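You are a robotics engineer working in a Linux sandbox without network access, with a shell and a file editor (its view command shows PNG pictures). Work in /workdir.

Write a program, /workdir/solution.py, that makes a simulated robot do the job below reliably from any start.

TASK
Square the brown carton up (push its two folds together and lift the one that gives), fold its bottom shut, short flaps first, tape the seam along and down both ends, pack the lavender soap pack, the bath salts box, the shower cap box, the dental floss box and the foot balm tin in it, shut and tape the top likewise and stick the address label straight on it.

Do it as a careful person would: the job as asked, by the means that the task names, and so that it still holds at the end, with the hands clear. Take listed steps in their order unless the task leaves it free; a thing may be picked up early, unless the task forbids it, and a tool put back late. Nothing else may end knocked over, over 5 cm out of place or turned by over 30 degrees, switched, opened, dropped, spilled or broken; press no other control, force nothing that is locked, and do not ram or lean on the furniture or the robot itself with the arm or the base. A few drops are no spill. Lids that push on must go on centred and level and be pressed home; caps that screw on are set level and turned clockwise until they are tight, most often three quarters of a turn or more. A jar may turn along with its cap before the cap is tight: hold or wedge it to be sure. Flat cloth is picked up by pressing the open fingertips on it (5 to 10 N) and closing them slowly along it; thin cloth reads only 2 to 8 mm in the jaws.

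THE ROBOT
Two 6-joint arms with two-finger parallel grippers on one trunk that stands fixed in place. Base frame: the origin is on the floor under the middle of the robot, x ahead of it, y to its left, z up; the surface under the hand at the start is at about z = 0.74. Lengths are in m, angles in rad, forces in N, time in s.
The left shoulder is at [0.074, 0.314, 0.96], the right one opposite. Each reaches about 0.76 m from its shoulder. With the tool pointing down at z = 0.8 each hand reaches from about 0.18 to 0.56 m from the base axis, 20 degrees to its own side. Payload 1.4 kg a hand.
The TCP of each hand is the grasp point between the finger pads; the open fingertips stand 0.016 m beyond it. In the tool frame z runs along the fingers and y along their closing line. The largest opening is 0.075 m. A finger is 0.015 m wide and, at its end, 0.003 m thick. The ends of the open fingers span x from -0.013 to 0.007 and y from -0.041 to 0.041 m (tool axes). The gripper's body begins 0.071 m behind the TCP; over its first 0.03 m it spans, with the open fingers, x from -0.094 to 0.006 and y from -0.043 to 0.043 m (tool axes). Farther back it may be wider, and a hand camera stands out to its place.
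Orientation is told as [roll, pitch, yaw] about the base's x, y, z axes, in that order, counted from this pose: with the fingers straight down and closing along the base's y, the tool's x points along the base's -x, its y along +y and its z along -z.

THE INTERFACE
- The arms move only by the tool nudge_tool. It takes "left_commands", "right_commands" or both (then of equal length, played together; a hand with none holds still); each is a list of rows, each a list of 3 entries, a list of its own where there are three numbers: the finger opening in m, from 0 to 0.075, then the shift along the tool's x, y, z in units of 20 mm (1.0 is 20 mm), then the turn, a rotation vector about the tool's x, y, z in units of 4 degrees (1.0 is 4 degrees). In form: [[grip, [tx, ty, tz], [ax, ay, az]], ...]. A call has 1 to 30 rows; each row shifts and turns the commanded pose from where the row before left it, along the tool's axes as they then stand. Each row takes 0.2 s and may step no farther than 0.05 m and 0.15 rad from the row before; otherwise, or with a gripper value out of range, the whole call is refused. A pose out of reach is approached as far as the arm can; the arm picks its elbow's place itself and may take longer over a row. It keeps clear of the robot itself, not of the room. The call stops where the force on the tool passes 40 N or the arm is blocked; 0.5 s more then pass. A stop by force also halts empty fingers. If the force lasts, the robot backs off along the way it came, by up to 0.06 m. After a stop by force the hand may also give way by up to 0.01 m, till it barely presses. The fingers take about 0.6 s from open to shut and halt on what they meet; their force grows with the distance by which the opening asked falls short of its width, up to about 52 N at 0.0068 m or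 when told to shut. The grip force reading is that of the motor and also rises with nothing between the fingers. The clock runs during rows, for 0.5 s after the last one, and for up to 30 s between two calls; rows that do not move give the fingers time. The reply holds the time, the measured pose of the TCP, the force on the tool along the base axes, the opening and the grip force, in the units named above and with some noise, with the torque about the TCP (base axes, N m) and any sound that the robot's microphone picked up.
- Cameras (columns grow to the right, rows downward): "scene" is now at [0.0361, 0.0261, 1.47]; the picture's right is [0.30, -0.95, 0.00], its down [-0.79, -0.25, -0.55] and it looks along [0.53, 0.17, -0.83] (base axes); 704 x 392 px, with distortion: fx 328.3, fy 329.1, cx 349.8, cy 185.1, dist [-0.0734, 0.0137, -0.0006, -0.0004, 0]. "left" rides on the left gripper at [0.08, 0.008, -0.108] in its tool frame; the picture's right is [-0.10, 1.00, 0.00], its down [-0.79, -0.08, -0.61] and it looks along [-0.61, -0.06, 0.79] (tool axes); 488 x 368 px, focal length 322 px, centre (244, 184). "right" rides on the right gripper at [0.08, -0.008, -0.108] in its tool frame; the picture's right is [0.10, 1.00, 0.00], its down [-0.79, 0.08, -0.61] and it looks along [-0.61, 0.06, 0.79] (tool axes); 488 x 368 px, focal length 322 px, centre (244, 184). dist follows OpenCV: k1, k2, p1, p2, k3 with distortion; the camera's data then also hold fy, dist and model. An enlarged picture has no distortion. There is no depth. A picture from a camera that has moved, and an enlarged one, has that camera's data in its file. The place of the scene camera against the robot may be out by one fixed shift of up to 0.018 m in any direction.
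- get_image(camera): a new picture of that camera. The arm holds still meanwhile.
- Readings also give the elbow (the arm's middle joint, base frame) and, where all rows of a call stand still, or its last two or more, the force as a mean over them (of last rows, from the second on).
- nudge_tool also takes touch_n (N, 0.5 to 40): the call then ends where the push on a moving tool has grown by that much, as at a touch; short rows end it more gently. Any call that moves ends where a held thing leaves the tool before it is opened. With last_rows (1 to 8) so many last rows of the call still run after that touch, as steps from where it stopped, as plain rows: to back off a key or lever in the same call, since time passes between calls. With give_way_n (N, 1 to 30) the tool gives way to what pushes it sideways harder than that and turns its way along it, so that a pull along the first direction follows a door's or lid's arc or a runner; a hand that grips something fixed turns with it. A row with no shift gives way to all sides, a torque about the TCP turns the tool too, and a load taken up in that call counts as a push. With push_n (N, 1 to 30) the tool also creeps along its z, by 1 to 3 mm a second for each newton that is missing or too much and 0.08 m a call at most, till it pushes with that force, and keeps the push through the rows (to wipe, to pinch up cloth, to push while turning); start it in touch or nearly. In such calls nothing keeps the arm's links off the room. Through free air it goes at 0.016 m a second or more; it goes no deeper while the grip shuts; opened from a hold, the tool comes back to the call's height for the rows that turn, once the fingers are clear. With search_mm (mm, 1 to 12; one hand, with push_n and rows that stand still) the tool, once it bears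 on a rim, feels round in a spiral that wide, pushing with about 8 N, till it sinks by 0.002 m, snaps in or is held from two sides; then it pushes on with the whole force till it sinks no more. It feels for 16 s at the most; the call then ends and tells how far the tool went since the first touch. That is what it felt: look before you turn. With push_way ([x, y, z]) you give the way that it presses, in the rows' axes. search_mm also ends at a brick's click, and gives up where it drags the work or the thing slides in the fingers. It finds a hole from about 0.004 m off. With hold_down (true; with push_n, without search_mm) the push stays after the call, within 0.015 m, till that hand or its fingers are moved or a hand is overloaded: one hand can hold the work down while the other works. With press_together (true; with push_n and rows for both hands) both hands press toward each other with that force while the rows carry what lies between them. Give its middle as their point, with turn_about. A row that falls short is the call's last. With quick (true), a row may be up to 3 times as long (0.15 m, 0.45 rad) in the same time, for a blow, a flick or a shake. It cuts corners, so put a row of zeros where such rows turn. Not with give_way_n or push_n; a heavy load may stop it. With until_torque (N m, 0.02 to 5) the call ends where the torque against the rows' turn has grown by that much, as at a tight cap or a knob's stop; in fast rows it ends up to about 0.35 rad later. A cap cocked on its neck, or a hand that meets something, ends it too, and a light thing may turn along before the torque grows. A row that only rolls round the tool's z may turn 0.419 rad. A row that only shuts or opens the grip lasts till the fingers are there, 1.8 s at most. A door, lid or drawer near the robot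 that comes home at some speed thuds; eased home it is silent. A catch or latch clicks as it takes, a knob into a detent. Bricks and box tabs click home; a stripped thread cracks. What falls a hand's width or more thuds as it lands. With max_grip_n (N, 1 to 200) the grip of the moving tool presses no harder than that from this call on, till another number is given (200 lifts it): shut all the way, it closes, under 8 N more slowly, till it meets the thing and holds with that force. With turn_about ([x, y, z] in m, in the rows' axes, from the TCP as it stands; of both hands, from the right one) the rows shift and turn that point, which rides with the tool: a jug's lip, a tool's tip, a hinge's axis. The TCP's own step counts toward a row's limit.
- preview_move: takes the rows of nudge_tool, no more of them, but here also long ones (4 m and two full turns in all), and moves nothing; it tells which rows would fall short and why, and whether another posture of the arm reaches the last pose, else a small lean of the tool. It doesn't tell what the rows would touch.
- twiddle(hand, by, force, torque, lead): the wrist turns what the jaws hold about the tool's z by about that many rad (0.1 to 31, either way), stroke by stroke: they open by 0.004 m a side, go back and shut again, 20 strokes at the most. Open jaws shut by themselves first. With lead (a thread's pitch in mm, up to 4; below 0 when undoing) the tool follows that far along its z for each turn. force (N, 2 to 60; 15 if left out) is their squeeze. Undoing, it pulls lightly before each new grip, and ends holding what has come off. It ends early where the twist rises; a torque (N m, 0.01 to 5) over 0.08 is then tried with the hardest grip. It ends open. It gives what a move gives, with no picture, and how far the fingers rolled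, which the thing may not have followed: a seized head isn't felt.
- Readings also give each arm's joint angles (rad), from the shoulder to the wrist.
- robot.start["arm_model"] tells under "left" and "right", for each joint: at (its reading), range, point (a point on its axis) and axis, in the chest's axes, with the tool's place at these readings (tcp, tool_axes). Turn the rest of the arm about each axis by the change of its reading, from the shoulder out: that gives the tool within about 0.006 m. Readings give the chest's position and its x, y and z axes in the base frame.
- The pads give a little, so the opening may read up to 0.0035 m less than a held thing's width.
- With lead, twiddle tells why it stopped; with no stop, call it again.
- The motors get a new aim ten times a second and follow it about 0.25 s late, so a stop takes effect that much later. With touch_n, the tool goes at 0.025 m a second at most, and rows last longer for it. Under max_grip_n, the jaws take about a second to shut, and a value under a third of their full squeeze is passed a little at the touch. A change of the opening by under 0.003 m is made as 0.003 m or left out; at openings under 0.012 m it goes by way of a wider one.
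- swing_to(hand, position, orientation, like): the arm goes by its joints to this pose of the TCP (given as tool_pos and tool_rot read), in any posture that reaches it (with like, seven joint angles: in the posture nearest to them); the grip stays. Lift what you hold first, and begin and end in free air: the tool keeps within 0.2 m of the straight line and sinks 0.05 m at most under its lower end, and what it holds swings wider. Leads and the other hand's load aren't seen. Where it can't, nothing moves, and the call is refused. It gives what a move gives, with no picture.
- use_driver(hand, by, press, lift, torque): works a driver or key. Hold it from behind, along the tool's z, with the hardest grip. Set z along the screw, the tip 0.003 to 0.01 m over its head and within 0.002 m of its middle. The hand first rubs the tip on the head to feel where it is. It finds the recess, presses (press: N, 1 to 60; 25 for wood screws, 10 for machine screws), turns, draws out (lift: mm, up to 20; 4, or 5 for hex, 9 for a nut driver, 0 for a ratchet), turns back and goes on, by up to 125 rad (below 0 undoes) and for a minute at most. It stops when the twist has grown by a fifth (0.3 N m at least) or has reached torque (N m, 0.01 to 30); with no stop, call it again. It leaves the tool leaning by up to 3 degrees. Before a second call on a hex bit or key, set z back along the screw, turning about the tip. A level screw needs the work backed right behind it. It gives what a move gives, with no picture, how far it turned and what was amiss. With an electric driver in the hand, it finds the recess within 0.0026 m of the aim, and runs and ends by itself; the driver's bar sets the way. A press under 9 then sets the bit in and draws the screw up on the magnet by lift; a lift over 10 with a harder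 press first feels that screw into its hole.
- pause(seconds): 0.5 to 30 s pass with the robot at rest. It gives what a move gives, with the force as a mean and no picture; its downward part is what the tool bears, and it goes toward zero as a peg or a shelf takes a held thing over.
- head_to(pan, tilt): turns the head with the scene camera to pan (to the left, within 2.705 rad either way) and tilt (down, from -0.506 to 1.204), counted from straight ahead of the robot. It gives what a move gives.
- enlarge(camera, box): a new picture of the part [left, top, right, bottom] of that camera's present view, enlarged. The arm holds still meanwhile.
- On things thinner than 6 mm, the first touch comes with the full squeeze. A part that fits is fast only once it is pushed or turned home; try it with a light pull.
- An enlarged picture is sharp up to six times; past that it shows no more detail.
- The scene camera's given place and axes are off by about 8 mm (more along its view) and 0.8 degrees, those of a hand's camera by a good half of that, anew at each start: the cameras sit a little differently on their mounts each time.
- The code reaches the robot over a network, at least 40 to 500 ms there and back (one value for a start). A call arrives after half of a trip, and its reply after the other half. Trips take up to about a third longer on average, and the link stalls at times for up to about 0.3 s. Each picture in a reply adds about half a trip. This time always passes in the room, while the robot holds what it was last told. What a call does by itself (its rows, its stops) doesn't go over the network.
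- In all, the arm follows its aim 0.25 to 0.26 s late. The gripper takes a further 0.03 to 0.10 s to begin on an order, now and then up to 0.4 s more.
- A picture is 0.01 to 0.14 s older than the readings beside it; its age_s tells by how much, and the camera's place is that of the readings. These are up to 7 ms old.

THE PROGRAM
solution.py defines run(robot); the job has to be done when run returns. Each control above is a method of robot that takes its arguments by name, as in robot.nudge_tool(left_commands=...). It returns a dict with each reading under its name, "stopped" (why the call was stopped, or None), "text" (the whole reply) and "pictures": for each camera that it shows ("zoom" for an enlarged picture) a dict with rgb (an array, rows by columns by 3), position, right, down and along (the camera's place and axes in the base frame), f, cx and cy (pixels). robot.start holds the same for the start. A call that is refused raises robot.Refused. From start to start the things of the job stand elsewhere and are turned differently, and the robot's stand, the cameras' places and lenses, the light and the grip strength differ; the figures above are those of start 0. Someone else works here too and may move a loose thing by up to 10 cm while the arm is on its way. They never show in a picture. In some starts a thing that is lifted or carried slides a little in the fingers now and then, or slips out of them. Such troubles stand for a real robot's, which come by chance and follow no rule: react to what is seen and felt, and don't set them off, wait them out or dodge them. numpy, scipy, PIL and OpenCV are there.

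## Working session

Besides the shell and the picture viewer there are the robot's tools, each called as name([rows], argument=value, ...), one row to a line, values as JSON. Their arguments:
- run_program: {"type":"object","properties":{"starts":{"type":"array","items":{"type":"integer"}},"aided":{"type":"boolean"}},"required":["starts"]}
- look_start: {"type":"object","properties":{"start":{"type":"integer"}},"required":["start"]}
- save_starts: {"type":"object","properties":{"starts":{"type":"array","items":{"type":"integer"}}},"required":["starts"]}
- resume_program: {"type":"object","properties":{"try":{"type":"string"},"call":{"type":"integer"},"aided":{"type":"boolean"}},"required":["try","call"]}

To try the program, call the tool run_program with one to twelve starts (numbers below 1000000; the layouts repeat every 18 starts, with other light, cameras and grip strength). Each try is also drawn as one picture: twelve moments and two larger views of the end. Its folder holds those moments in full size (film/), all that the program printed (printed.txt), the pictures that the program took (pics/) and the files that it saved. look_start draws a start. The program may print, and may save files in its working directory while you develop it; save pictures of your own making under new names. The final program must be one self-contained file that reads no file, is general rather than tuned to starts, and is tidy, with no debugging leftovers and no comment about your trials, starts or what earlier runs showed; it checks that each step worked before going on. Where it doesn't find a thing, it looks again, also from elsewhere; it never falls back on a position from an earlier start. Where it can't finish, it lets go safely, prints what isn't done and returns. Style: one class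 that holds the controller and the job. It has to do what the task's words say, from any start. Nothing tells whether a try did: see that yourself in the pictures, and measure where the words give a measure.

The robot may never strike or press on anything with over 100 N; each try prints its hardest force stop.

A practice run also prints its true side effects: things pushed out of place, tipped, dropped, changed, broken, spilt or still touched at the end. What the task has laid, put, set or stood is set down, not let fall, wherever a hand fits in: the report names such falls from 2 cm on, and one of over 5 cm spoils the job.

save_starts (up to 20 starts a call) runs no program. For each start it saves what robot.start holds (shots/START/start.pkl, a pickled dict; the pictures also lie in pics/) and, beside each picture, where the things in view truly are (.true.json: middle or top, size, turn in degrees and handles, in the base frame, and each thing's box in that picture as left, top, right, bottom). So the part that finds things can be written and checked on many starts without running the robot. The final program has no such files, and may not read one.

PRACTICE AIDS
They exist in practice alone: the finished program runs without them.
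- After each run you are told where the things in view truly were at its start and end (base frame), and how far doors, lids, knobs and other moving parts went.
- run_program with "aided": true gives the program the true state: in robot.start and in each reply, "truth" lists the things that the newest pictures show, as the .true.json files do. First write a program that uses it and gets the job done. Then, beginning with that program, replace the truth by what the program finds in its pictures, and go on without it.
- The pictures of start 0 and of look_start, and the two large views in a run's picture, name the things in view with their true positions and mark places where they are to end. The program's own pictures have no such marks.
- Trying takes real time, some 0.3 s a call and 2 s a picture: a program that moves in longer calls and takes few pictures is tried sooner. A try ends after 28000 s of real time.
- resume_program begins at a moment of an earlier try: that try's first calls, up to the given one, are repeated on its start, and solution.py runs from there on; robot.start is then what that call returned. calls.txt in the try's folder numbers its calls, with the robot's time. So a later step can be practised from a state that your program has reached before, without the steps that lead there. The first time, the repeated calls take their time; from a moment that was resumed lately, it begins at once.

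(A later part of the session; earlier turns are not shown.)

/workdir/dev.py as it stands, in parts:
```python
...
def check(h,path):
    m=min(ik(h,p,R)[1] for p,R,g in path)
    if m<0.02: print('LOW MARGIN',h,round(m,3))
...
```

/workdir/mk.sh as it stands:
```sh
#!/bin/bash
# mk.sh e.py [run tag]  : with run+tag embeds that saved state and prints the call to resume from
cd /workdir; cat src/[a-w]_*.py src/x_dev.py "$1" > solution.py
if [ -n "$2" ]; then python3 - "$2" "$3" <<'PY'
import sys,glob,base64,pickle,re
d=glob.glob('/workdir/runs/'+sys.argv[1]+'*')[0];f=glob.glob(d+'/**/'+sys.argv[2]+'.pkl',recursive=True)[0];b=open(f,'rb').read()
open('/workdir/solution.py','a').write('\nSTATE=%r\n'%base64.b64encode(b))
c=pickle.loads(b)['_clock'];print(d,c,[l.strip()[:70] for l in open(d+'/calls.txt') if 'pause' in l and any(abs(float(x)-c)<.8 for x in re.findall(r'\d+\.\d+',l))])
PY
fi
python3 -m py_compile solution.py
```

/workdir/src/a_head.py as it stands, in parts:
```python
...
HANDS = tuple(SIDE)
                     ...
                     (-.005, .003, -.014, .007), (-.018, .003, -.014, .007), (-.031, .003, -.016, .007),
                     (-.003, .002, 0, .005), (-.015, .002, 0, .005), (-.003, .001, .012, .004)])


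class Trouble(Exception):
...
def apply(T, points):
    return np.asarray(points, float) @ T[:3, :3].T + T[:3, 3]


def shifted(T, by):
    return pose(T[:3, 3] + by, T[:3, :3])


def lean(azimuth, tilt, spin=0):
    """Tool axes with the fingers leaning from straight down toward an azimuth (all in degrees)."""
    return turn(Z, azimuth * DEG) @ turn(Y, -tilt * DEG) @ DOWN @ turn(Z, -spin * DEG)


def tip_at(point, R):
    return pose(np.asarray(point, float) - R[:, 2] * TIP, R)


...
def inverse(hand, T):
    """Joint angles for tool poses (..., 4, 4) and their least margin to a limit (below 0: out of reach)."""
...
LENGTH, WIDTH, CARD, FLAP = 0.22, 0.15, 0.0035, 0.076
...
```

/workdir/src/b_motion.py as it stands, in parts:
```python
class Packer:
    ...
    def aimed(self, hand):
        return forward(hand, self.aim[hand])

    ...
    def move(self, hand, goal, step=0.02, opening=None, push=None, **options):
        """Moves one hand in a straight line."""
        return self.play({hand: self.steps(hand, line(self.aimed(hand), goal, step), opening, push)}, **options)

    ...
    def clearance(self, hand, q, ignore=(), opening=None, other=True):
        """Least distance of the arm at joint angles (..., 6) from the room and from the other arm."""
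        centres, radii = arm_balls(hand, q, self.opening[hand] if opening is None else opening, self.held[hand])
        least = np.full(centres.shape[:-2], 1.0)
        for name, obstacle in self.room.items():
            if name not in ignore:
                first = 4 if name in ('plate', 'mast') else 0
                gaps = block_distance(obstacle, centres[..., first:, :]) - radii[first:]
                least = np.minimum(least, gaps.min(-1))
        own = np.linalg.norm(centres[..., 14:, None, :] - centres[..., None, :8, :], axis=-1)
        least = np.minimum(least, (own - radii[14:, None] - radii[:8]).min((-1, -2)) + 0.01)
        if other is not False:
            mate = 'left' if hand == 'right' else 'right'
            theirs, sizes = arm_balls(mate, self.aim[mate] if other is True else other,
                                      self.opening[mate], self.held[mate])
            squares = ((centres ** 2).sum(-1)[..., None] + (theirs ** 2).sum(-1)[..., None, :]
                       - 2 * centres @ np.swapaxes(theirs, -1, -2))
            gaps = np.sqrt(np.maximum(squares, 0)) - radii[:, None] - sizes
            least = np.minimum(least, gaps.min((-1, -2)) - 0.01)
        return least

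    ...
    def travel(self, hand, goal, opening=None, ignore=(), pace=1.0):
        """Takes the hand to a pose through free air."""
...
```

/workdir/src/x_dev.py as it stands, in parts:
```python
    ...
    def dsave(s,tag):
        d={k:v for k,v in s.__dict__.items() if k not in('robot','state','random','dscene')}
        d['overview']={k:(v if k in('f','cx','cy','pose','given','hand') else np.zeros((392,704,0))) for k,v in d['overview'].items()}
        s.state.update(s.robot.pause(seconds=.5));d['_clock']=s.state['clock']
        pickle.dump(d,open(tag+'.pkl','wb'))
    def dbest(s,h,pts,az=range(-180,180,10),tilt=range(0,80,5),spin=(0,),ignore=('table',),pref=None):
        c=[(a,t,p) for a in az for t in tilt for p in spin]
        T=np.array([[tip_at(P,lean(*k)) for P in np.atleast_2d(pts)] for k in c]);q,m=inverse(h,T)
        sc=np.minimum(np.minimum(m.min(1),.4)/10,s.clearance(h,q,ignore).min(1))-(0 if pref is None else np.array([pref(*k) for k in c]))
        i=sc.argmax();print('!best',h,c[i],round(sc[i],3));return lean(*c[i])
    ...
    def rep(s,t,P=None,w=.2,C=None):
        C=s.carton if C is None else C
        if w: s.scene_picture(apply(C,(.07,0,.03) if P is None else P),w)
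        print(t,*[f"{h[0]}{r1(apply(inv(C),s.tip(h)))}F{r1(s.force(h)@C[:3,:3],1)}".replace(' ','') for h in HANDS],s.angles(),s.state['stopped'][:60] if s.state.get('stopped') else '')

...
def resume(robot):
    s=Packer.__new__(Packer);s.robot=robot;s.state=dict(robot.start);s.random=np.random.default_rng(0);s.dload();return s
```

```bash
cd /workdir
python3 - <<'EOF'
s=open('/workdir/src/b_motion.py').read()
s=s.replace('''        least = np.full(centres.shape[:-2], 1.0)
''','''        least = np.full(centres.shape[:-2], 1.0)
        if 'tips' in ignore:
            centres, radii = np.delete(centres, FINGERTIPS, -2), np.delete(radii, FINGERTIPS)
''')
open('/workdir/src/b_motion.py','w').write(s)
s=open('/workdir/src/a_head.py').read()
s=s.replace('''(-.003, .001, .012, .004)])
''','''(-.003, .001, .012, .004)])
FINGERTIPS = np.r_[35:41, 48:54]
''')
open('/workdir/src/a_head.py','w').write(s)
s=open('/workdir/src/x_dev.py').read()
s=s.replace("ignore=('table',),pref","ignore=('tips',),pref")
open('/workdir/src/x_dev.py','w').write(s)
EOF
cat > e.py <<'EOF'
def run(robot):
    s=resume(robot);s.opening={h:0 for h in HANDS}
    C=shifted(s.carton,-Z*CARD);P=lambda *a:apply(C,a);u,v=C[:3,0],C[:3,1]
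    RL=s.dbest('left',P(0,.0,.0),spin=(0,-45,-90),tilt=range(0,50,5));RR=lean(22,55,90)
    print('!',s.clearance('right',inverse('right',tip_at(P(.14,-.15,.004),RR))[0],('tips',)))
    s.travel('left',tip_at(P(0,.0,.035),RL),opening=0)
    s.travel('right',tip_at(P(.145,-.15,.03),RR),opening=0)
    s.move('left',tip_at(P(0,.0,.011),RL),step=.005);s.move('left',s.aimed('left'),push=-Z*18)
    s.move('right',tip_at(P(.145,-.15,.007),RR),step=.005);s.rep('hover',C=C,w=0)
    s.move('right',tip_at(P(.14,-.122,.007),RR),step=.004);s.rep('in',C=C,w=0)
    for vv,z,f in ((-.118,.012,6),(-.108,.018,6),(-.095,.02,5),(-.08,.018,4)):
        s.move('right',tip_at(P(.135,vv,z),RR),step=.004,push=v*f);s.rep(vv,C=C)
    s.move('right',tip_at(P(.135,-.08,.005),RR),step=.004);s.move('right',s.aimed('right'),push=-Z*14);s.rep('pin',C=C)
    s.move('left',tip_at(P(0,0,.06),RL));s.rep('free',C=C);s.dsave('pin')
EOF
./mk.sh e.py 021 cal && python3 dry.py
```

```text
/workdir/runs/021_start1 73.5 ['33 73.5 s pause']
!best left (-40, 35, 0) 0.033
! -0.029089865125882595

 "/workdir/solution.py", line 705, in run
    s.travel('right',tip_at(P(.145,-.15,.03),RR),opening=0)
    ~~~~~~~~^^^^^^^^^^^^^^^^^^^^^^^^^^^^^^^^^^^^^^^^^^^^^^^ "/workdir/solution.py", line 487, in travel
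    raise Trouble(f'the {hand} hand cannot reach that far')
<run_path>.Trouble: the right hand cannot reach that far
```

```bash
cd /workdir && ls && wc -l src/*.py && cat src/a_head.py
```

```text
__pycache__
cal.py
cal2.py
dev.py
dry.py
e.py
lib.py
mk.sh
mont.py
pics
plot.py
runs
shots
show.sh
solution.py
src
start0
t.py
v
vis.py
  309 src/a_head.py
  190 src/b_motion.py
  142 src/c_vision.py
   57 src/x_dev.py
  698 total
import cv2
import numpy as np
from scipy.optimize import least_squares
from scipy.spatial.transform import Rotation

X, Y, Z = np.eye(3)
DEG = np.pi / 180
TABLE = 0.74
SIDE = {'left': 1, 'right': -1}
HANDS = tuple(SIDE)
DOWN = np.diag([-1.0, 1.0, -1.0])

# Arm: link lengths, joint ranges, joint stiffness and the lead that overcomes each joint's friction.
UPPER_ARM, FOREARM, FOREARM_BEND = 0.264, np.hypot(0.245, 0.06), np.arctan2(0.06, 0.245)
WRIST_DROP, WRIST_TO_TCP = 0.074, np.array([0.044, 0.0, 0.1663])
Q_MIN = np.array([-2.583, -1.536, 0.035, -1.536, 0.035, -2.059])
Q_MAX = np.array([3.019, 2.059, 3.054, 1.536, 3.107, 2.059])
STIFFNESS = np.array([80.0, 80.0, 80.0, 10.0, 10.0, 10.0])
FRICTION_LEAD = np.array([0.005, 0.012, 0.009, 0.010, 0.007, 0.006])
TIP, OPEN = 0.016, 0.075

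# Balls (x, y, z, radius) that fill the palm and one finger, in tool axes.
PALM = np.array([(-.044, 0, -.135, .033), (-.044, 0, -.105, .033), (-.075, 0, -.092, .02),
                 (.08, 0, -.114, .02), (.05, 0, -.116, .008), (.02, 0, -.116, .008)]
                + [(x, y, -.072, .015) for x in (-.009, -.032, -.056, -.079) for y in (-.029, .029)])
FINGER = np.array([(x, .011, -.054, .013) for x in (-.009, -.032, -.056, -.079)]
                  + [(-.007, .008, -.033, .01), (-.026, .008, -.033, .01), (-.045, .007, -.033, .009),
                     (-.005, .003, -.014, .007), (-.018, .003, -.014, .007), (-.031, .003, -.016, .007),
                     (-.003, .002, 0, .005), (-.015, .002, 0, .005), (-.003, .001, .012, .004)])
FINGERTIPS = np.r_[35:41, 48:54]


class Trouble(Exception):
    """A step of the job did not work."""


def vec(*values):
    return np.array(values, float)


def unit(v):
    return np.asarray(v, float) / np.linalg.norm(v, axis=-1, keepdims=True)


def turn(axis, angle):
    return Rotation.from_rotvec(unit(axis) * angle).as_matrix()


def rotvec(R):
    return Rotation.from_matrix(R).as_rotvec()


def from_rotvec(w):
    return Rotation.from_rotvec(w).as_matrix()


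def wrap(angle, period=2 * np.pi):
    return (angle + period / 2) % period - period / 2


def pose(p=(0, 0, 0), R=np.eye(3)):
    T = np.eye(4)
    T[:3, :3], T[:3, 3] = R, p
    return T


def flat_pose(x, y, yaw, z=TABLE):
    return pose((x, y, z), turn(Z, yaw))


def yaw_of(T):
    return np.arctan2(T[1, 0], T[0, 0])


def inv(T):
    return pose(-T[:3, :3].T @ T[:3, 3], T[:3, :3].T)


def apply(T, points):
    return np.asarray(points, float) @ T[:3, :3].T + T[:3, 3]


def shifted(T, by):
    return pose(T[:3, 3] + by, T[:3, :3])


def lean(azimuth, tilt, spin=0):
    """Tool axes with the fingers leaning from straight down toward an azimuth (all in degrees)."""
    return turn(Z, azimuth * DEG) @ turn(Y, -tilt * DEG) @ DOWN @ turn(Z, -spin * DEG)


def tip_at(point, R):
    return pose(np.asarray(point, float) - R[:, 2] * TIP, R)


def line(start, end, step=0.02, turn_step=0.1):
    """Poses along the straight way from start to end, without start."""
    shift, w = end[:3, 3] - start[:3, 3], rotvec(start[:3, :3].T @ end[:3, :3])
    count = max(1, int(np.ceil(max(np.linalg.norm(shift) / step, np.linalg.norm(w) / turn_step))))
    return [pose(start[:3, 3] + shift * k / count, start[:3, :3] @ from_rotvec(w * k / count))
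            for k in range(1, count + 1)]


def chain(hand, q):
    """Points on the joint axes, the axes, the TCP and the tool axes for joint angles (..., 6)."""
    side, q = SIDE[hand], np.asarray(q, float)
    q0, q1, q2, q3, q4, q5 = (q[..., i, None] for i in range(6))
    out = np.cos(q0) * X - side * np.sin(q0) * Y
    across = np.cross(Z, out)

    def raised(angle):
        return np.sin(angle) * out + np.cos(angle) * Z

    base = vec(0.06, 0.3 * side, 0.96) + 0 * out
    shoulder = base + 0.02 * out
    elbow = shoulder + UPPER_ARM * raised(q1)
    knuckle = elbow + FOREARM * raised(q1 + q2 - FOREARM_BEND)
    up, ahead = raised(q1 + q2 + q3 - np.pi), raised(q1 + q2 + q3 - np.pi / 2)
    wrist = knuckle - WRIST_DROP * up
    yaw, roll = side * (q4 - np.pi / 2), side * q5
    back = np.cos(yaw) * up - np.sin(yaw) * across
    beside = np.cos(yaw) * across + np.sin(yaw) * up
    R = np.stack([-np.cos(roll) * ahead - np.sin(roll) * beside,
                  np.cos(roll) * beside - np.sin(roll) * ahead, -back], -1)
    points = np.stack([base, shoulder, elbow, knuckle, wrist, wrist], -2)
    axes = np.stack([-side * Z + 0 * out, across, across, across, side * ahead, side * back], -2)
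    return points, axes, wrist + R @ WRIST_TO_TCP, R


def forward(hand, q):
    return pose(*chain(hand, q)[2:])


def inverse(hand, T):
    """Joint angles for tool poses (..., 4, 4) and their least margin to a limit (below 0: out of reach)."""
    side, R = SIDE[hand], T[..., :3, :3]
    d = T[..., :3, 3] - R @ WRIST_TO_TCP - vec(0.06, 0.3 * side, 0.96)
    azimuth = np.arctan2(d[..., 1], d[..., 0])
    out = np.cos(azimuth)[..., None] * X + np.sin(azimuth)[..., None] * Y
    across = np.cross(Z, out)
    back = -R[..., 2]
    pitch = np.arctan2((back * out).sum(-1), back[..., 2])
    yaw = -np.arcsin(np.clip((back * across).sum(-1), -1, 1))
    roll = np.arctan2(-(R[..., 0] * across).sum(-1), (R[..., 1] * across).sum(-1))
    r = np.hypot(d[..., 0], d[..., 1]) - 0.02 + WRIST_DROP * np.sin(pitch)
    z = d[..., 2] + WRIST_DROP * np.cos(pitch)
    cosine = (r * r + z * z - UPPER_ARM ** 2 - FOREARM ** 2) / (2 * UPPER_ARM * FOREARM)
    bend = np.arccos(np.clip(cosine, -1, 1))
    q1 = np.arctan2(r, z) - np.arctan2(FOREARM * np.sin(bend), UPPER_ARM + FOREARM * np.cos(bend))
    q2 = bend + FOREARM_BEND
    q = np.stack([-side * azimuth, q1, q2, wrap(pitch - q1 - q2 + np.pi), np.pi / 2 + side * yaw, side * roll], -1)
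    margin = np.minimum(np.minimum(q - Q_MIN, Q_MAX - q).min(-1), bend - 0.25)
    return q, margin - np.maximum(np.abs(cosine) - 1, 0)


def arm_balls(hand, q, opening, extra=None):
    """Centres (..., n, 3) and radii of the balls that fill an arm and what it holds."""
    points, axes, tcp, R = chain(hand, q)
    shoulder, elbow, knuckle, wrist = (points[..., i, :] for i in range(1, 5))
    along = unit(knuckle - elbow)
    above = np.cos(FOREARM_BEND) * np.cross(along, axes[..., 2, :]) + np.sin(FOREARM_BEND) * along
    root, ahead = elbow + 0.06 * above, axes[..., 4, :] * SIDE[hand]
    balls = [(shoulder + (elbow - shoulder) * t, .045) for t in (.3, .55, .8, 1)]
    balls += [(root + (knuckle - root) * t, r)
              for t, r in ((.1, .048), (.3, .043), (.5, .04), (.7, .037), (.85, .037), (1, .042))]
    balls += [(wrist + .062 * ahead, .042), (wrist + .05 * ahead + .04 * unit(knuckle - wrist), .04),
              (wrist, .036), (wrist + .03 * ahead, .036)]
    finger = FINGER + vec(0, opening / 2, 0, 0)
    local = np.vstack([PALM, finger, finger * vec(1, -1, 1, 1)] + ([] if extra is None else [extra]))
    centres = tcp[..., None, :] + local[:, :3] @ np.swapaxes(R, -1, -2)
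    return (np.concatenate([np.stack([c for c, _ in balls], -2), centres], -2),
            np.r_[[r for _, r in balls], local[:, 3]])


def block(low, high, T=np.eye(4)):
    """An obstacle: the pose of its middle and its half sizes."""
    low, high = vec(*low), vec(*high)
    return T @ pose((low + high) / 2), (high - low) / 2


def block_distance(obstacle, points):
    T, half = obstacle
    beyond = np.abs((points - T[:3, 3]) @ T[:3, :3]) - half
    return np.linalg.norm(np.maximum(beyond, 0), axis=-1) + np.minimum(beyond.max(-1), 0)


CORNERS = np.array([(x, y, z) for x in (-1, 1) for y in (-1, 1) for z in (-1, 1)], float)

# Carton: inner length and width, card thickness, and for long and short flaps the hinge's distance from the middle.
LENGTH, WIDTH, CARD, FLAP = 0.22, 0.15, 0.0035, 0.076
HINGE, SLOT, FLAT = (0.0503, 0.0461), 0.003, 2 * DEG
WALLS = ('front', 'right', 'back', 'left')


def wall_frames(opening):
    """Middle of each wall's inner face: x along the wall, y toward the carton's top, z inward."""
    rise = WIDTH * vec(np.cos(opening), 0, np.sin(opening))
    return [pose(), pose(LENGTH / 2 * X + rise / 2, turn(Y, -opening)), pose(rise, turn(Y, -np.pi)),
            pose(-LENGTH / 2 * X + rise / 2, turn(Y, -np.pi - opening))]


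def carton_panels(opening, bottom=(0, 0, 0, 0), top=(0, 0, 0, 0)):
    """The four walls and eight flaps as blocks in the front wall's frame. Flap angles count inward."""
    walls, flaps = [], []
    for i, T in enumerate(wall_frames(opening)):
        half, hinge = (WIDTH if i % 2 else LENGTH) / 2, HINGE[i % 2]
        walls.append(block((-half - 0.001, -hinge, -CARD), (half + 0.001, hinge, 0), T))
        for end, angle in ((-1, bottom[i]), (1, top[i])):
            root = T @ pose((0, end * hinge, -CARD / 2), turn(X, end * angle) @ turn(Z, (1 - end) * np.pi / 2))
            flaps.append(block((-half + SLOT, 0, -CARD / 2), (half - SLOT, FLAP, CARD / 2), root))
    return walls + flaps


def placed(T, blocks):
    return [(T @ B, half) for B, half in blocks]


def camera_pose(picture):
    axes = Rotation.from_matrix(np.column_stack([picture[k] for k in ('right', 'down', 'along')])).as_matrix()
    return pose(picture['position'], axes)


def project(picture, points):
    """Pixels (0 is the middle of the first one) of points in the base frame."""
    p = apply(inv(picture['pose']), points)
    x, y = (p[..., i] / np.maximum(p[..., 2], 0.01) for i in (0, 1))
    return np.stack([picture['cx'] + picture['f'] * x, picture['cy'] + picture['f'] * y], -1) - 0.5


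def rays(picture, pixels):
    d = (np.asarray(pixels, float) + 0.5 - (picture['cx'], picture['cy'])) / picture['f']
    return unit(np.concatenate([d, np.ones_like(d[..., :1])], -1) @ picture['pose'][:3, :3].T)


def on_level(picture, pixels, z):
    d, eye = rays(picture, pixels), picture['pose'][:3, 3]
    return eye + d * (z - eye[2]) / d[..., 2:]


def sample(image, pixels):
    pixels = np.asarray(pixels, np.float32)
    return cv2.remap(image, pixels[..., 0], pixels[..., 1], cv2.INTER_LINEAR, borderMode=cv2.BORDER_CONSTANT)


def silhouette(picture, blocks, scale=1):
    mask = np.zeros(np.array(picture['rgb'].shape[:2]) * scale, np.uint8)
    for T, half in blocks:
        corners = (project(picture, apply(T, CORNERS * half)) + 0.5) * scale - 0.5
        cv2.fillConvexPoly(mask, cv2.convexHull(np.clip(corners * 8, -1e6, 1e6).astype(np.int32)), 255, shift=3)
    return mask


def outline(picture, blocks, spacing=0.008):
    """Points on the outline of some blocks: the block's number, the point in it, and the outward way in the picture."""
    numbers, points, normals, pixels = [], [], [], []
    for number, (T, half) in enumerate(blocks):
        eye = apply(inv(T), picture['pose'][:3, 3])
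        for axis in np.flatnonzero(half > 0.005):
            b, c = (axis + 1) % 3, (axis + 2) % 3
            for sb, sc in ((1, 1), (1, -1), (-1, 1), (-1, -1)):
                if (sb * eye[b] > half[b]) == (sc * eye[c] > half[c]):
                    continue
                local = np.zeros((int(2 * half[axis] / spacing) + 1, 3))
                local[:, axis] = np.linspace(0.003 - half[axis], half[axis] - 0.003, len(local))
                local[:, b], local[:, c] = sb * half[b], sc * half[c]
                at = project(picture, apply(T, local))
                way = unit(at[-1] - at[0] + 1e-9)
                normal = vec(way[1], -way[0])
                normal *= np.sign(normal @ (at.mean(0) - project(picture, T[:3, 3])))
                numbers += [number] * len(local)
                points += list(local)
                normals += [normal] * len(local)
                pixels += list(at)
    numbers, points, normals, pixels = map(np.array, (numbers, points, normals, pixels))
    beyond = pixels[:, None] + normals[:, None] * vec(1.0, 2.5, 4.5)[:, None]
    keep = sample(silhouette(picture, blocks, 2), beyond * 2 + 0.5).max(1) < 128
    return numbers[keep], points[keep], normals[keep], pixels[keep]


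def card_map(rgb):
    """How much each pixel looks like brown card, from 0 to 1."""
    r, g, b = np.moveaxis(cv2.GaussianBlur(rgb, (0, 0), 0.6), -1, 0)
    total = r + g + b + 6
    warmth = (r - b) / total
    hue = (g - b) / np.maximum(r - b, 1)
    return (np.clip((warmth - 0.05) / 0.07, 0, 1) * np.clip((0.36 - warmth) / 0.05, 0, 1)
            * np.clip((0.33 - np.abs(hue - 0.55)) / 0.1, 0, 1)).astype(np.float32)


def find_edges(picture, pixels, normals, reach):
    """Looks along the normals for the place where card ends. Gives the offsets and which of them count."""
    along = np.arange(-reach - 4, reach + 4.01, 0.5)
    sideways = normals[:, ::-1] * (1, -1)
    grid = pixels[:, None] + normals[:, None] * along[:, None]
    card = sum(sample(picture['card'], grid + k * sideways[:, None]) for k in (-1.5, 0, 1.5)) / 3
    clear = sample(picture['clear'], grid)
    total, hidden = np.cumsum(card, 1), np.cumsum(clear < 0.99, 1)
    score = (2 * total[:, 8:-8] - total[:, :-16] - total[:, 16:]) / 8
    score *= hidden[:, 16:] == hidden[:, :-16]
    best = (score - 0.3 * np.abs(along[8:-8]) / (reach + 2)).argmax(1)
    rows = np.arange(len(best))
    offset = along[8:-8][best] + 0.25
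    near = pixels[:, None] + normals[:, None] * (offset[:, None] + np.arange(-3, 3.01, 0.5))[..., None]
    warm = sum(sample(picture['warm'], near + k * sideways[:, None]) for k in (-1.5, 0, 1.5))
    drop = np.maximum(warm[:, :-1] - warm[:, 1:], 0) ** 2
    offset += drop @ np.arange(-2.75, 3, 0.5) / (drop.sum(1) + 1e-6)
    return offset, score[rows, best] > 0.5
```

```bash
cd /workdir && cat src/b_motion.py src/c_vision.py
```

```text
class Packer:
    """Controls the two arms and does the packing job."""

    def __init__(self, robot):
        self.robot = robot
        self.state = dict(robot.start)
        self.random = np.random.default_rng(0)
        self.room = {'plate': block((-.2, -.41, .855), (.15, .41, .895)),
                     'mast': block((-.1, -.05, .89), (.05, .05, 1.55)),
                     'table': block((-1, -2, 0), (2, 2, TABLE))}
        self.opening = {hand: self.state[hand + '_grip_width'] for hand in HANDS}
        self.held = {hand: None for hand in HANDS}
        self.errors = {'scene': np.zeros(6), 'left': np.zeros(12), 'right': np.zeros(12)}
        self.mounts = {hand: inv(self.read_pose(hand)) @ camera_pose(self.state['pictures'][hand]) for hand in HANDS}
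        self.aim, self.command, self.lead = {}, {}, {hand: np.zeros(6) for hand in HANDS}
        for hand in HANDS:
            self.restart(hand)

    # ---------------------------------------------------------------- arm control

    def read_pose(self, hand):
        axes = Rotation.from_euler('xyz', self.state[hand + '_tool_rot']).as_matrix() @ DOWN
        return pose(self.state[hand + '_tool_pos'], axes)

    def joint_error(self, hand):
        """How far the links truly stand from what the motors read: fixed offsets and the first joint's play."""
        return self.errors[hand][:6] - vec(0.6 * self.lead[hand][0], 0, 0, 0, 0, 0)

    def joints(self, hand):
        return inverse(hand, self.read_pose(hand))[0] + self.joint_error(hand)

    def tool(self, hand):
        return forward(hand, self.joints(hand))

    def tip(self, hand):
        return apply(self.tool(hand), Z * TIP)

    def aimed(self, hand):
        return forward(hand, self.aim[hand])

    def force(self, hand):
        return vec(*self.state[hand + '_force'])

    def restart(self, hand):
        """Takes the measured pose as the commanded one, as the robot does after a stop."""
        self.command[hand] = self.read_pose(hand)
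        self.aim[hand], self.lead[hand] = self.joints(hand), np.zeros(6)

    def rows_for(self, hand, steps):
        """Rows for steps of (joint angles, opening, force to push with), with friction and load fed forward."""
        rows = []
        for q, opening, push in steps:
            change = q - self.aim[hand]
            self.lead[hand] = np.clip(self.lead[hand] + 6 * change, -FRICTION_LEAD, FRICTION_LEAD)
            motors = q - self.joint_error(hand) + self.lead[hand]
            if push is not None:
                points, axes, tcp, R = chain(hand, q)
                at = tcp + R @ (Z * TIP if len(push) == 3 else push[3:])
                motors = motors + np.cross(axes, at - points) @ push[:3] / STIFFNESS
            goal = forward(hand, np.clip(motors, Q_MIN + 0.01, Q_MAX - 0.01))
            parts = []
            for T in line(self.command[hand], goal, 0.049, 0.148):
                step = inv(self.command[hand]) @ T
                parts.append([float(opening), (step[:3, 3] / 0.02).tolist(),
                              (rotvec(step[:3, :3]) / (4 * DEG)).tolist()])
                self.command[hand] = T
            rows.append(parts)
            self.aim[hand], self.opening[hand] = q, opening
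        return rows

    def play(self, steps, **options):
        """Plays joint steps for one hand or both together. Tells whether it went through without a stop."""
        count = max(map(len, steps.values()))
        parts = {hand: self.rows_for(hand, s + s[-1:] * (count - len(s))) for hand, s in steps.items()}
        rows = {hand: [] for hand in steps}
        for k in range(count):
            longest = max(len(parts[hand][k]) for hand in steps)
            for hand in steps:
                part = parts[hand][k]
                rows[hand] += part + [[part[-1][0], [0, 0, 0], [0, 0, 0]]] * (longest - len(part))
        for first in range(0, max(map(len, rows.values())), 30):
            commands = {hand + '_commands': r[first:first + 30] for hand, r in rows.items()}
            self.state.update(self.robot.nudge_tool(**commands, **options))
            if self.state['stopped']:
                for hand in HANDS:
                    self.restart(hand)
                return False
        return True

    def steps(self, hand, poses, opening=None, push=None):
        q, margin = inverse(hand, np.array(poses))
        if margin.min() < 0:
            raise Trouble(f'the {hand} hand cannot reach that far')
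        return [(one, self.opening[hand] if opening is None else opening, push) for one in q]

    def move(self, hand, goal, step=0.02, opening=None, push=None, **options):
        """Moves one hand in a straight line."""
        return self.play({hand: self.steps(hand, line(self.aimed(hand), goal, step), opening, push)}, **options)

    # ---------------------------------------------------------------- way finding

    def clearance(self, hand, q, ignore=(), opening=None, other=True):
        """Least distance of the arm at joint angles (..., 6) from the room and from the other arm."""
        centres, radii = arm_balls(hand, q, self.opening[hand] if opening is None else opening, self.held[hand])
        least = np.full(centres.shape[:-2], 1.0)
        if 'tips' in ignore:
            centres, radii = np.delete(centres, FINGERTIPS, -2), np.delete(radii, FINGERTIPS)
        for name, obstacle in self.room.items():
            if name not in ignore:
                first = 4 if name in ('plate', 'mast') else 0
                gaps = block_distance(obstacle, centres[..., first:, :]) - radii[first:]
                least = np.minimum(least, gaps.min(-1))
        own = np.linalg.norm(centres[..., 14:, None, :] - centres[..., None, :8, :], axis=-1)
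        least = np.minimum(least, (own - radii[14:, None] - radii[:8]).min((-1, -2)) + 0.01)
        if other is not False:
            mate = 'left' if hand == 'right' else 'right'
            theirs, sizes = arm_balls(mate, self.aim[mate] if other is True else other,
                                      self.opening[mate], self.held[mate])
            squares = ((centres ** 2).sum(-1)[..., None] + (theirs ** 2).sum(-1)[..., None, :]
                       - 2 * centres @ np.swapaxes(theirs, -1, -2))
            gaps = np.sqrt(np.maximum(squares, 0)) - radii[:, None] - sizes
            least = np.minimum(least, gaps.min((-1, -2)) - 0.01)
        return least

    def plan(self, hand, goal, ignore=(), gap=0.025):
        """A way through joint space that keeps clear of everything (two trees grown toward each other)."""
        start = self.aim[hand]
        ends = np.array([start, goal])
        end_gaps = np.minimum(self.clearance(hand, ends, ignore), gap) - 0.002
        weights = vec(1, 1, 0.8, 0.5, 0.4, 0.3)

        def free(a, b):
            count = int(np.abs((b - a) * weights).max() / 0.02) + 2
            q = np.linspace(a, b, count)
            away = np.abs((q[:, None] - ends) * weights).max(-1)
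            needed = np.minimum((end_gaps + 0.08 * away).min(-1), gap)
            return all((self.clearance(hand, q[i::3], ignore) >= needed[i::3]).all() for i in range(min(3, count)))

        if free(start, goal):
            return [start, goal]
        trees = [([start], [None]), ([goal], [None])]
        low = np.maximum(ends.min(0) - 0.9, Q_MIN + vec(.1, .1, .5, .1, .1, .1))
        high = np.minimum(ends.max(0) + 0.9, Q_MAX - 0.1)

        def nearest(tree, q):
            return int(np.linalg.norm((np.array(tree[0]) - q) * weights, axis=1).argmin())

        def branch(tree, i):
            return [] if i is None else branch(tree, tree[1][i]) + [tree[0][i]]

        for attempt in range(3000):
            tree, mate = trees[attempt % 2], trees[1 - attempt % 2]
            wish = self.random.uniform(low, high)
            i = nearest(tree, wish)
            reach = wish - tree[0][i]
            new = tree[0][i] + reach * min(1, self.random.uniform(0.05, 0.4) / np.linalg.norm(reach * weights))
            if not free(tree[0][i], new):
                continue
            tree[0].append(new)
            tree[1].append(i)
            j = nearest(mate, new)
            if free(new, mate[0][j]):
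                way = branch(tree, len(tree[0]) - 1) + branch(mate, j)[::-1]
                way = way[::-1] if attempt % 2 else way
                for _ in range(25):
                    if len(way) > 2:
                        a, b = sorted(self.random.choice(len(way) - 1, 2, replace=False))
                        p, q = (way[k] + (way[k + 1] - way[k]) * self.random.random() for k in (a, b))
                        if free(p, q):
                            way = way[:a + 1] + [p, q] + way[b + 1:]
                return way
        raise Trouble(f'there is no free way for the {hand} arm')

    def travel(self, hand, goal, opening=None, ignore=(), pace=1.0):
        """Takes the hand to a pose through free air."""
        q, margin = inverse(hand, goal)
        if margin < 0:
            raise Trouble(f'the {hand} hand cannot reach that far')
        opening = self.opening[hand] if opening is None else opening
        self.opening[hand] = max(opening, self.opening[hand])
        way = self.plan(hand, q, ignore)
        fine = np.vstack([np.linspace(a, b, 40) for a, b in zip(way, way[1:])])
        _, _, tcp, R = chain(hand, fine)
        rows = np.r_[0, np.cumsum(np.maximum(np.linalg.norm(np.diff(tcp, axis=0), axis=1) / 0.04,
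                                             np.linalg.norm(np.diff(R, axis=0), axis=(1, 2)) / 0.18))] / pace
        marks = rows[-1] - np.r_[np.linspace(rows[-1], 1, int(rows[-1]) + 1)[1:], 0.4, 0.1, 0]
        path = np.column_stack([np.interp(marks, rows, column) for column in fine.T])
        if not self.play({hand: [(one, opening, None) for one in path]}):
            raise Trouble(f'the {hand} arm met something on its way')

    # ---------------------------------------------------------------- pictures

    def camera_of(self, picture, errors=None):
        """Where a picture's camera truly was, given the errors of the joints and of the mounts."""
        errors, hand = self.errors if errors is None else errors, picture['hand']
        if hand is None:
            T = picture['given']
            return pose(T[:3, 3] + errors['scene'][:3], from_rotvec(errors['scene'][3:]) @ T[:3, :3])
        mount = pose(errors[hand][6:9], from_rotvec(errors[hand][9:]))
        return forward(hand, picture['joints'] + errors[hand][:6]) @ picture['given'] @ mount

    def prepare(self, raw, hand):
        picture = {key: raw[key] for key in ('f', 'cx', 'cy')}
        rgb = raw['rgb'].astype(np.float32)
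        picture.update(rgb=rgb, hand=hand, given=camera_pose(raw), card=card_map(rgb), warm=rgb[..., 0] - rgb[..., 2])
        if hand:
            picture['joints'] = self.joints(hand) - self.errors[hand][:6]
            picture['given'] = inv(self.read_pose(hand)) @ picture['given']
        picture['pose'] = self.camera_of(picture)
        clear = np.pad(np.ones(np.array(rgb.shape[:2]) - 2, np.float32), 1)
        ring = np.column_stack([np.cos(np.arange(12) * np.pi / 6), np.sin(np.arange(12) * np.pi / 6)])
        for arm in HANDS:
            centres, radii = arm_balls(arm, self.joints(arm), self.state[arm + '_grip_width'], self.held[arm])
            seen = apply(inv(picture['pose']), centres)
            sizes = (radii + (0.005 if arm == hand else 0.009)) * np.linalg.norm(seen, axis=1) / seen[:, 2] ** 2
            discs = project(picture, centres)[:, None] + picture['f'] * sizes[:, None, None] * ring
            groups = [range(0, 4), range(4, 10), range(10, 14), range(14, 17), range(17, 20)] * (arm != hand)
            groups += [range(20, 28), range(28, 41), range(41, 54)] + [[i] for i in range(54, len(radii))]
            for group in groups:
                group = [i for i in group if seen[i, 2] > max(radii[i], 0.45 * np.linalg.norm(seen[i]))]
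                if group:
                    hull = cv2.convexHull(np.clip(discs[group].reshape(-1, 2), -9999, 9999).astype(np.int32))
                    cv2.fillConvexPoly(clear, hull, 0)
        picture['clear'] = clear
        return picture

    def hand_picture(self, hand):
        self.state.update(self.robot.get_image(camera=hand))
        return self.prepare(self.state['pictures'][hand], hand)

    def point_head(self, point):
        way = point - vec(0.03, 0, 1.47)
        self.state.update(self.robot.head_to(pan=float(np.arctan2(way[1], way[0])),
                                             tilt=float(min(1.2, np.arctan2(-way[2], np.hypot(*way[:2]))))))
        raw = self.robot.get_image(camera='scene')['pictures']['scene']
        self.overview = self.prepare(raw, None)

    def scene_picture(self, point=None, radius=0.25):
        """An undistorted picture of the scene camera: all of it, or what lies round a point."""
        size = vec(*self.overview['rgb'].shape[1::-1])
        middle, half = size / 2, size / 2
        if point is not None:
            distance = np.linalg.norm(point - self.overview['pose'][:3, 3])
            half = np.minimum(self.overview['f'] * radius / distance * vec(1.3, 1), half)
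            middle = np.clip(project(self.overview, point), half, size - half)
        box = [int(v) for v in np.r_[middle - half, middle + half]]
        self.state.update(self.robot.enlarge(camera='scene', box=box))
        return self.prepare(self.state['pictures']['zoom'], None)

    def fit_outline(self, pictures, model, x, spread, reaches=(16, 10, 6, 3, 3), cameras=None):
        """Fits x so that the outline of the blocks model(x) lies on the edges of card in the pictures.

        spread is the expected error of x. Gives x and, for each picture, the share of the outline that was found.
        """
        guess, spread = np.array(x, float), np.array(spread, float)
        scaled, shares = np.zeros(len(guess)), [0] * len(pictures)

        def views(x):
            return [{**p, 'pose': cameras(p, x)} for p in pictures] if cameras else pictures

        for reach in reaches:
            x = guess + scaled * spread
            blocks, found = model(x), []
            for k, picture in enumerate(views(x)):
                numbers, points, normals, pixels = outline(picture, blocks)
                offsets, good = find_edges(picture, pixels, normals, reach)
                visible = sample(picture['clear'], pixels[:, None] + normals[:, None] * vec(-4, 4)[:, None]).min(1)
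                shares[k] = (good & (np.abs(offsets) < 2)).sum() / max((visible > 0.99).sum(), 20)
                found.append([a[good] for a in (numbers, points, normals, pixels + normals * offsets[:, None])])
            width = max(1.0, reach / 4)

            def residuals(scaled):
                x = guess + scaled * spread
                frames, parts = np.array([T for T, _ in model(x)]), [scaled]
                for picture, (numbers, points, normals, targets) in zip(views(x), found):
                    world = np.einsum('nij,nj->ni', frames[numbers, :3, :3], points) + frames[numbers, :3, 3]
                    miss = ((project(picture, world) - targets) * normals).sum(1) / width
                    parts.append(0.4 * np.sign(miss) * np.sqrt(np.log1p(miss ** 2)))
                return np.concatenate(parts)

            scaled = least_squares(residuals, scaled, max_nfev=8, diff_step=None).x
        return guess + scaled * spread, shares

    # ---------------------------------------------------------------- calibration

    def viewpoints(self, hand, point, count):
        """Well spread joint angles from which the hand's camera sees a point above the fingers."""
        mount, poses = self.mounts[hand], []
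        ray = mount[:3, :3] @ unit((0, -0.25, 1))
        for _ in range(600):
            way = lean(self.random.uniform(-130, 130), self.random.uniform(0, 50))[:, 2]
            normal = np.cross(ray, way)
            R = turn(way, self.random.uniform(0, 2 * np.pi)) @ turn(normal, np.arccos(ray @ way))
            poses.append(pose(point - way * self.random.uniform(0.34, 0.44) - R @ mount[:3, 3], R))
        q, margin = inverse(hand, np.array(poses))
        q = q[margin > 0.15]
        q = q[self.clearance(hand, q) > 0.05]
        chosen = [self.aim[hand]]
        while len(chosen) <= min(count, len(q)):
            chosen.append(q[np.linalg.norm((q[:, None] - chosen) * vec(2, 2, 2, 1, 1, 0.6), axis=2).min(1).argmax()])
        return sorted(chosen[1:], key=lambda one: one[5])

    def calibrate(self):
        """Finds the errors of the joints and of the cameras from pictures of the flat carton."""
        middle = apply(self.carton, (WIDTH / 2, 0, 0))
        panels, pictures = carton_panels(FLAT), [self.scene_picture(middle, 0.24)]
        for hand in HANDS:
            for q in self.viewpoints(hand, middle, 6):
                self.travel(hand, forward(hand, q))
                pictures.append(self.hand_picture(hand))
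            self.park(hand)

        def errors(x):
            return {'scene': x[3:9], 'left': x[9:21], 'right': x[21:33]}

        def model(x):
            return placed(flat_pose(*x[:3], TABLE + CARD), panels)

        arm = [0.015] * 3 + [0.025] * 3 + [0.004] * 3 + [0.008] * 3
        start = np.r_[self.carton[:2, 3], yaw_of(self.carton), np.zeros(30)]
        x, shares = self.fit_outline(pictures, model, start, [0.02, 0.02, 0.04] + [0.01] * 3 + [0.012] * 3 + arm * 2,
                                     (34, 24, 14, 8, 4, 3), lambda p, x: self.camera_of(p, errors(x)))
        self.carton, self.errors = flat_pose(*x[:3], TABLE + CARD), errors(x)
        self.overview['pose'] = self.camera_of(self.overview)
        for hand in HANDS:
            self.aim[hand] = self.aim[hand] + self.errors[hand][:6]
        return shares

    def park(self, hand):
        side = SIDE[hand]
        self.travel(hand, pose((0.25, 0.42 * side, 1.02), lean(25 * side, 5)))
```

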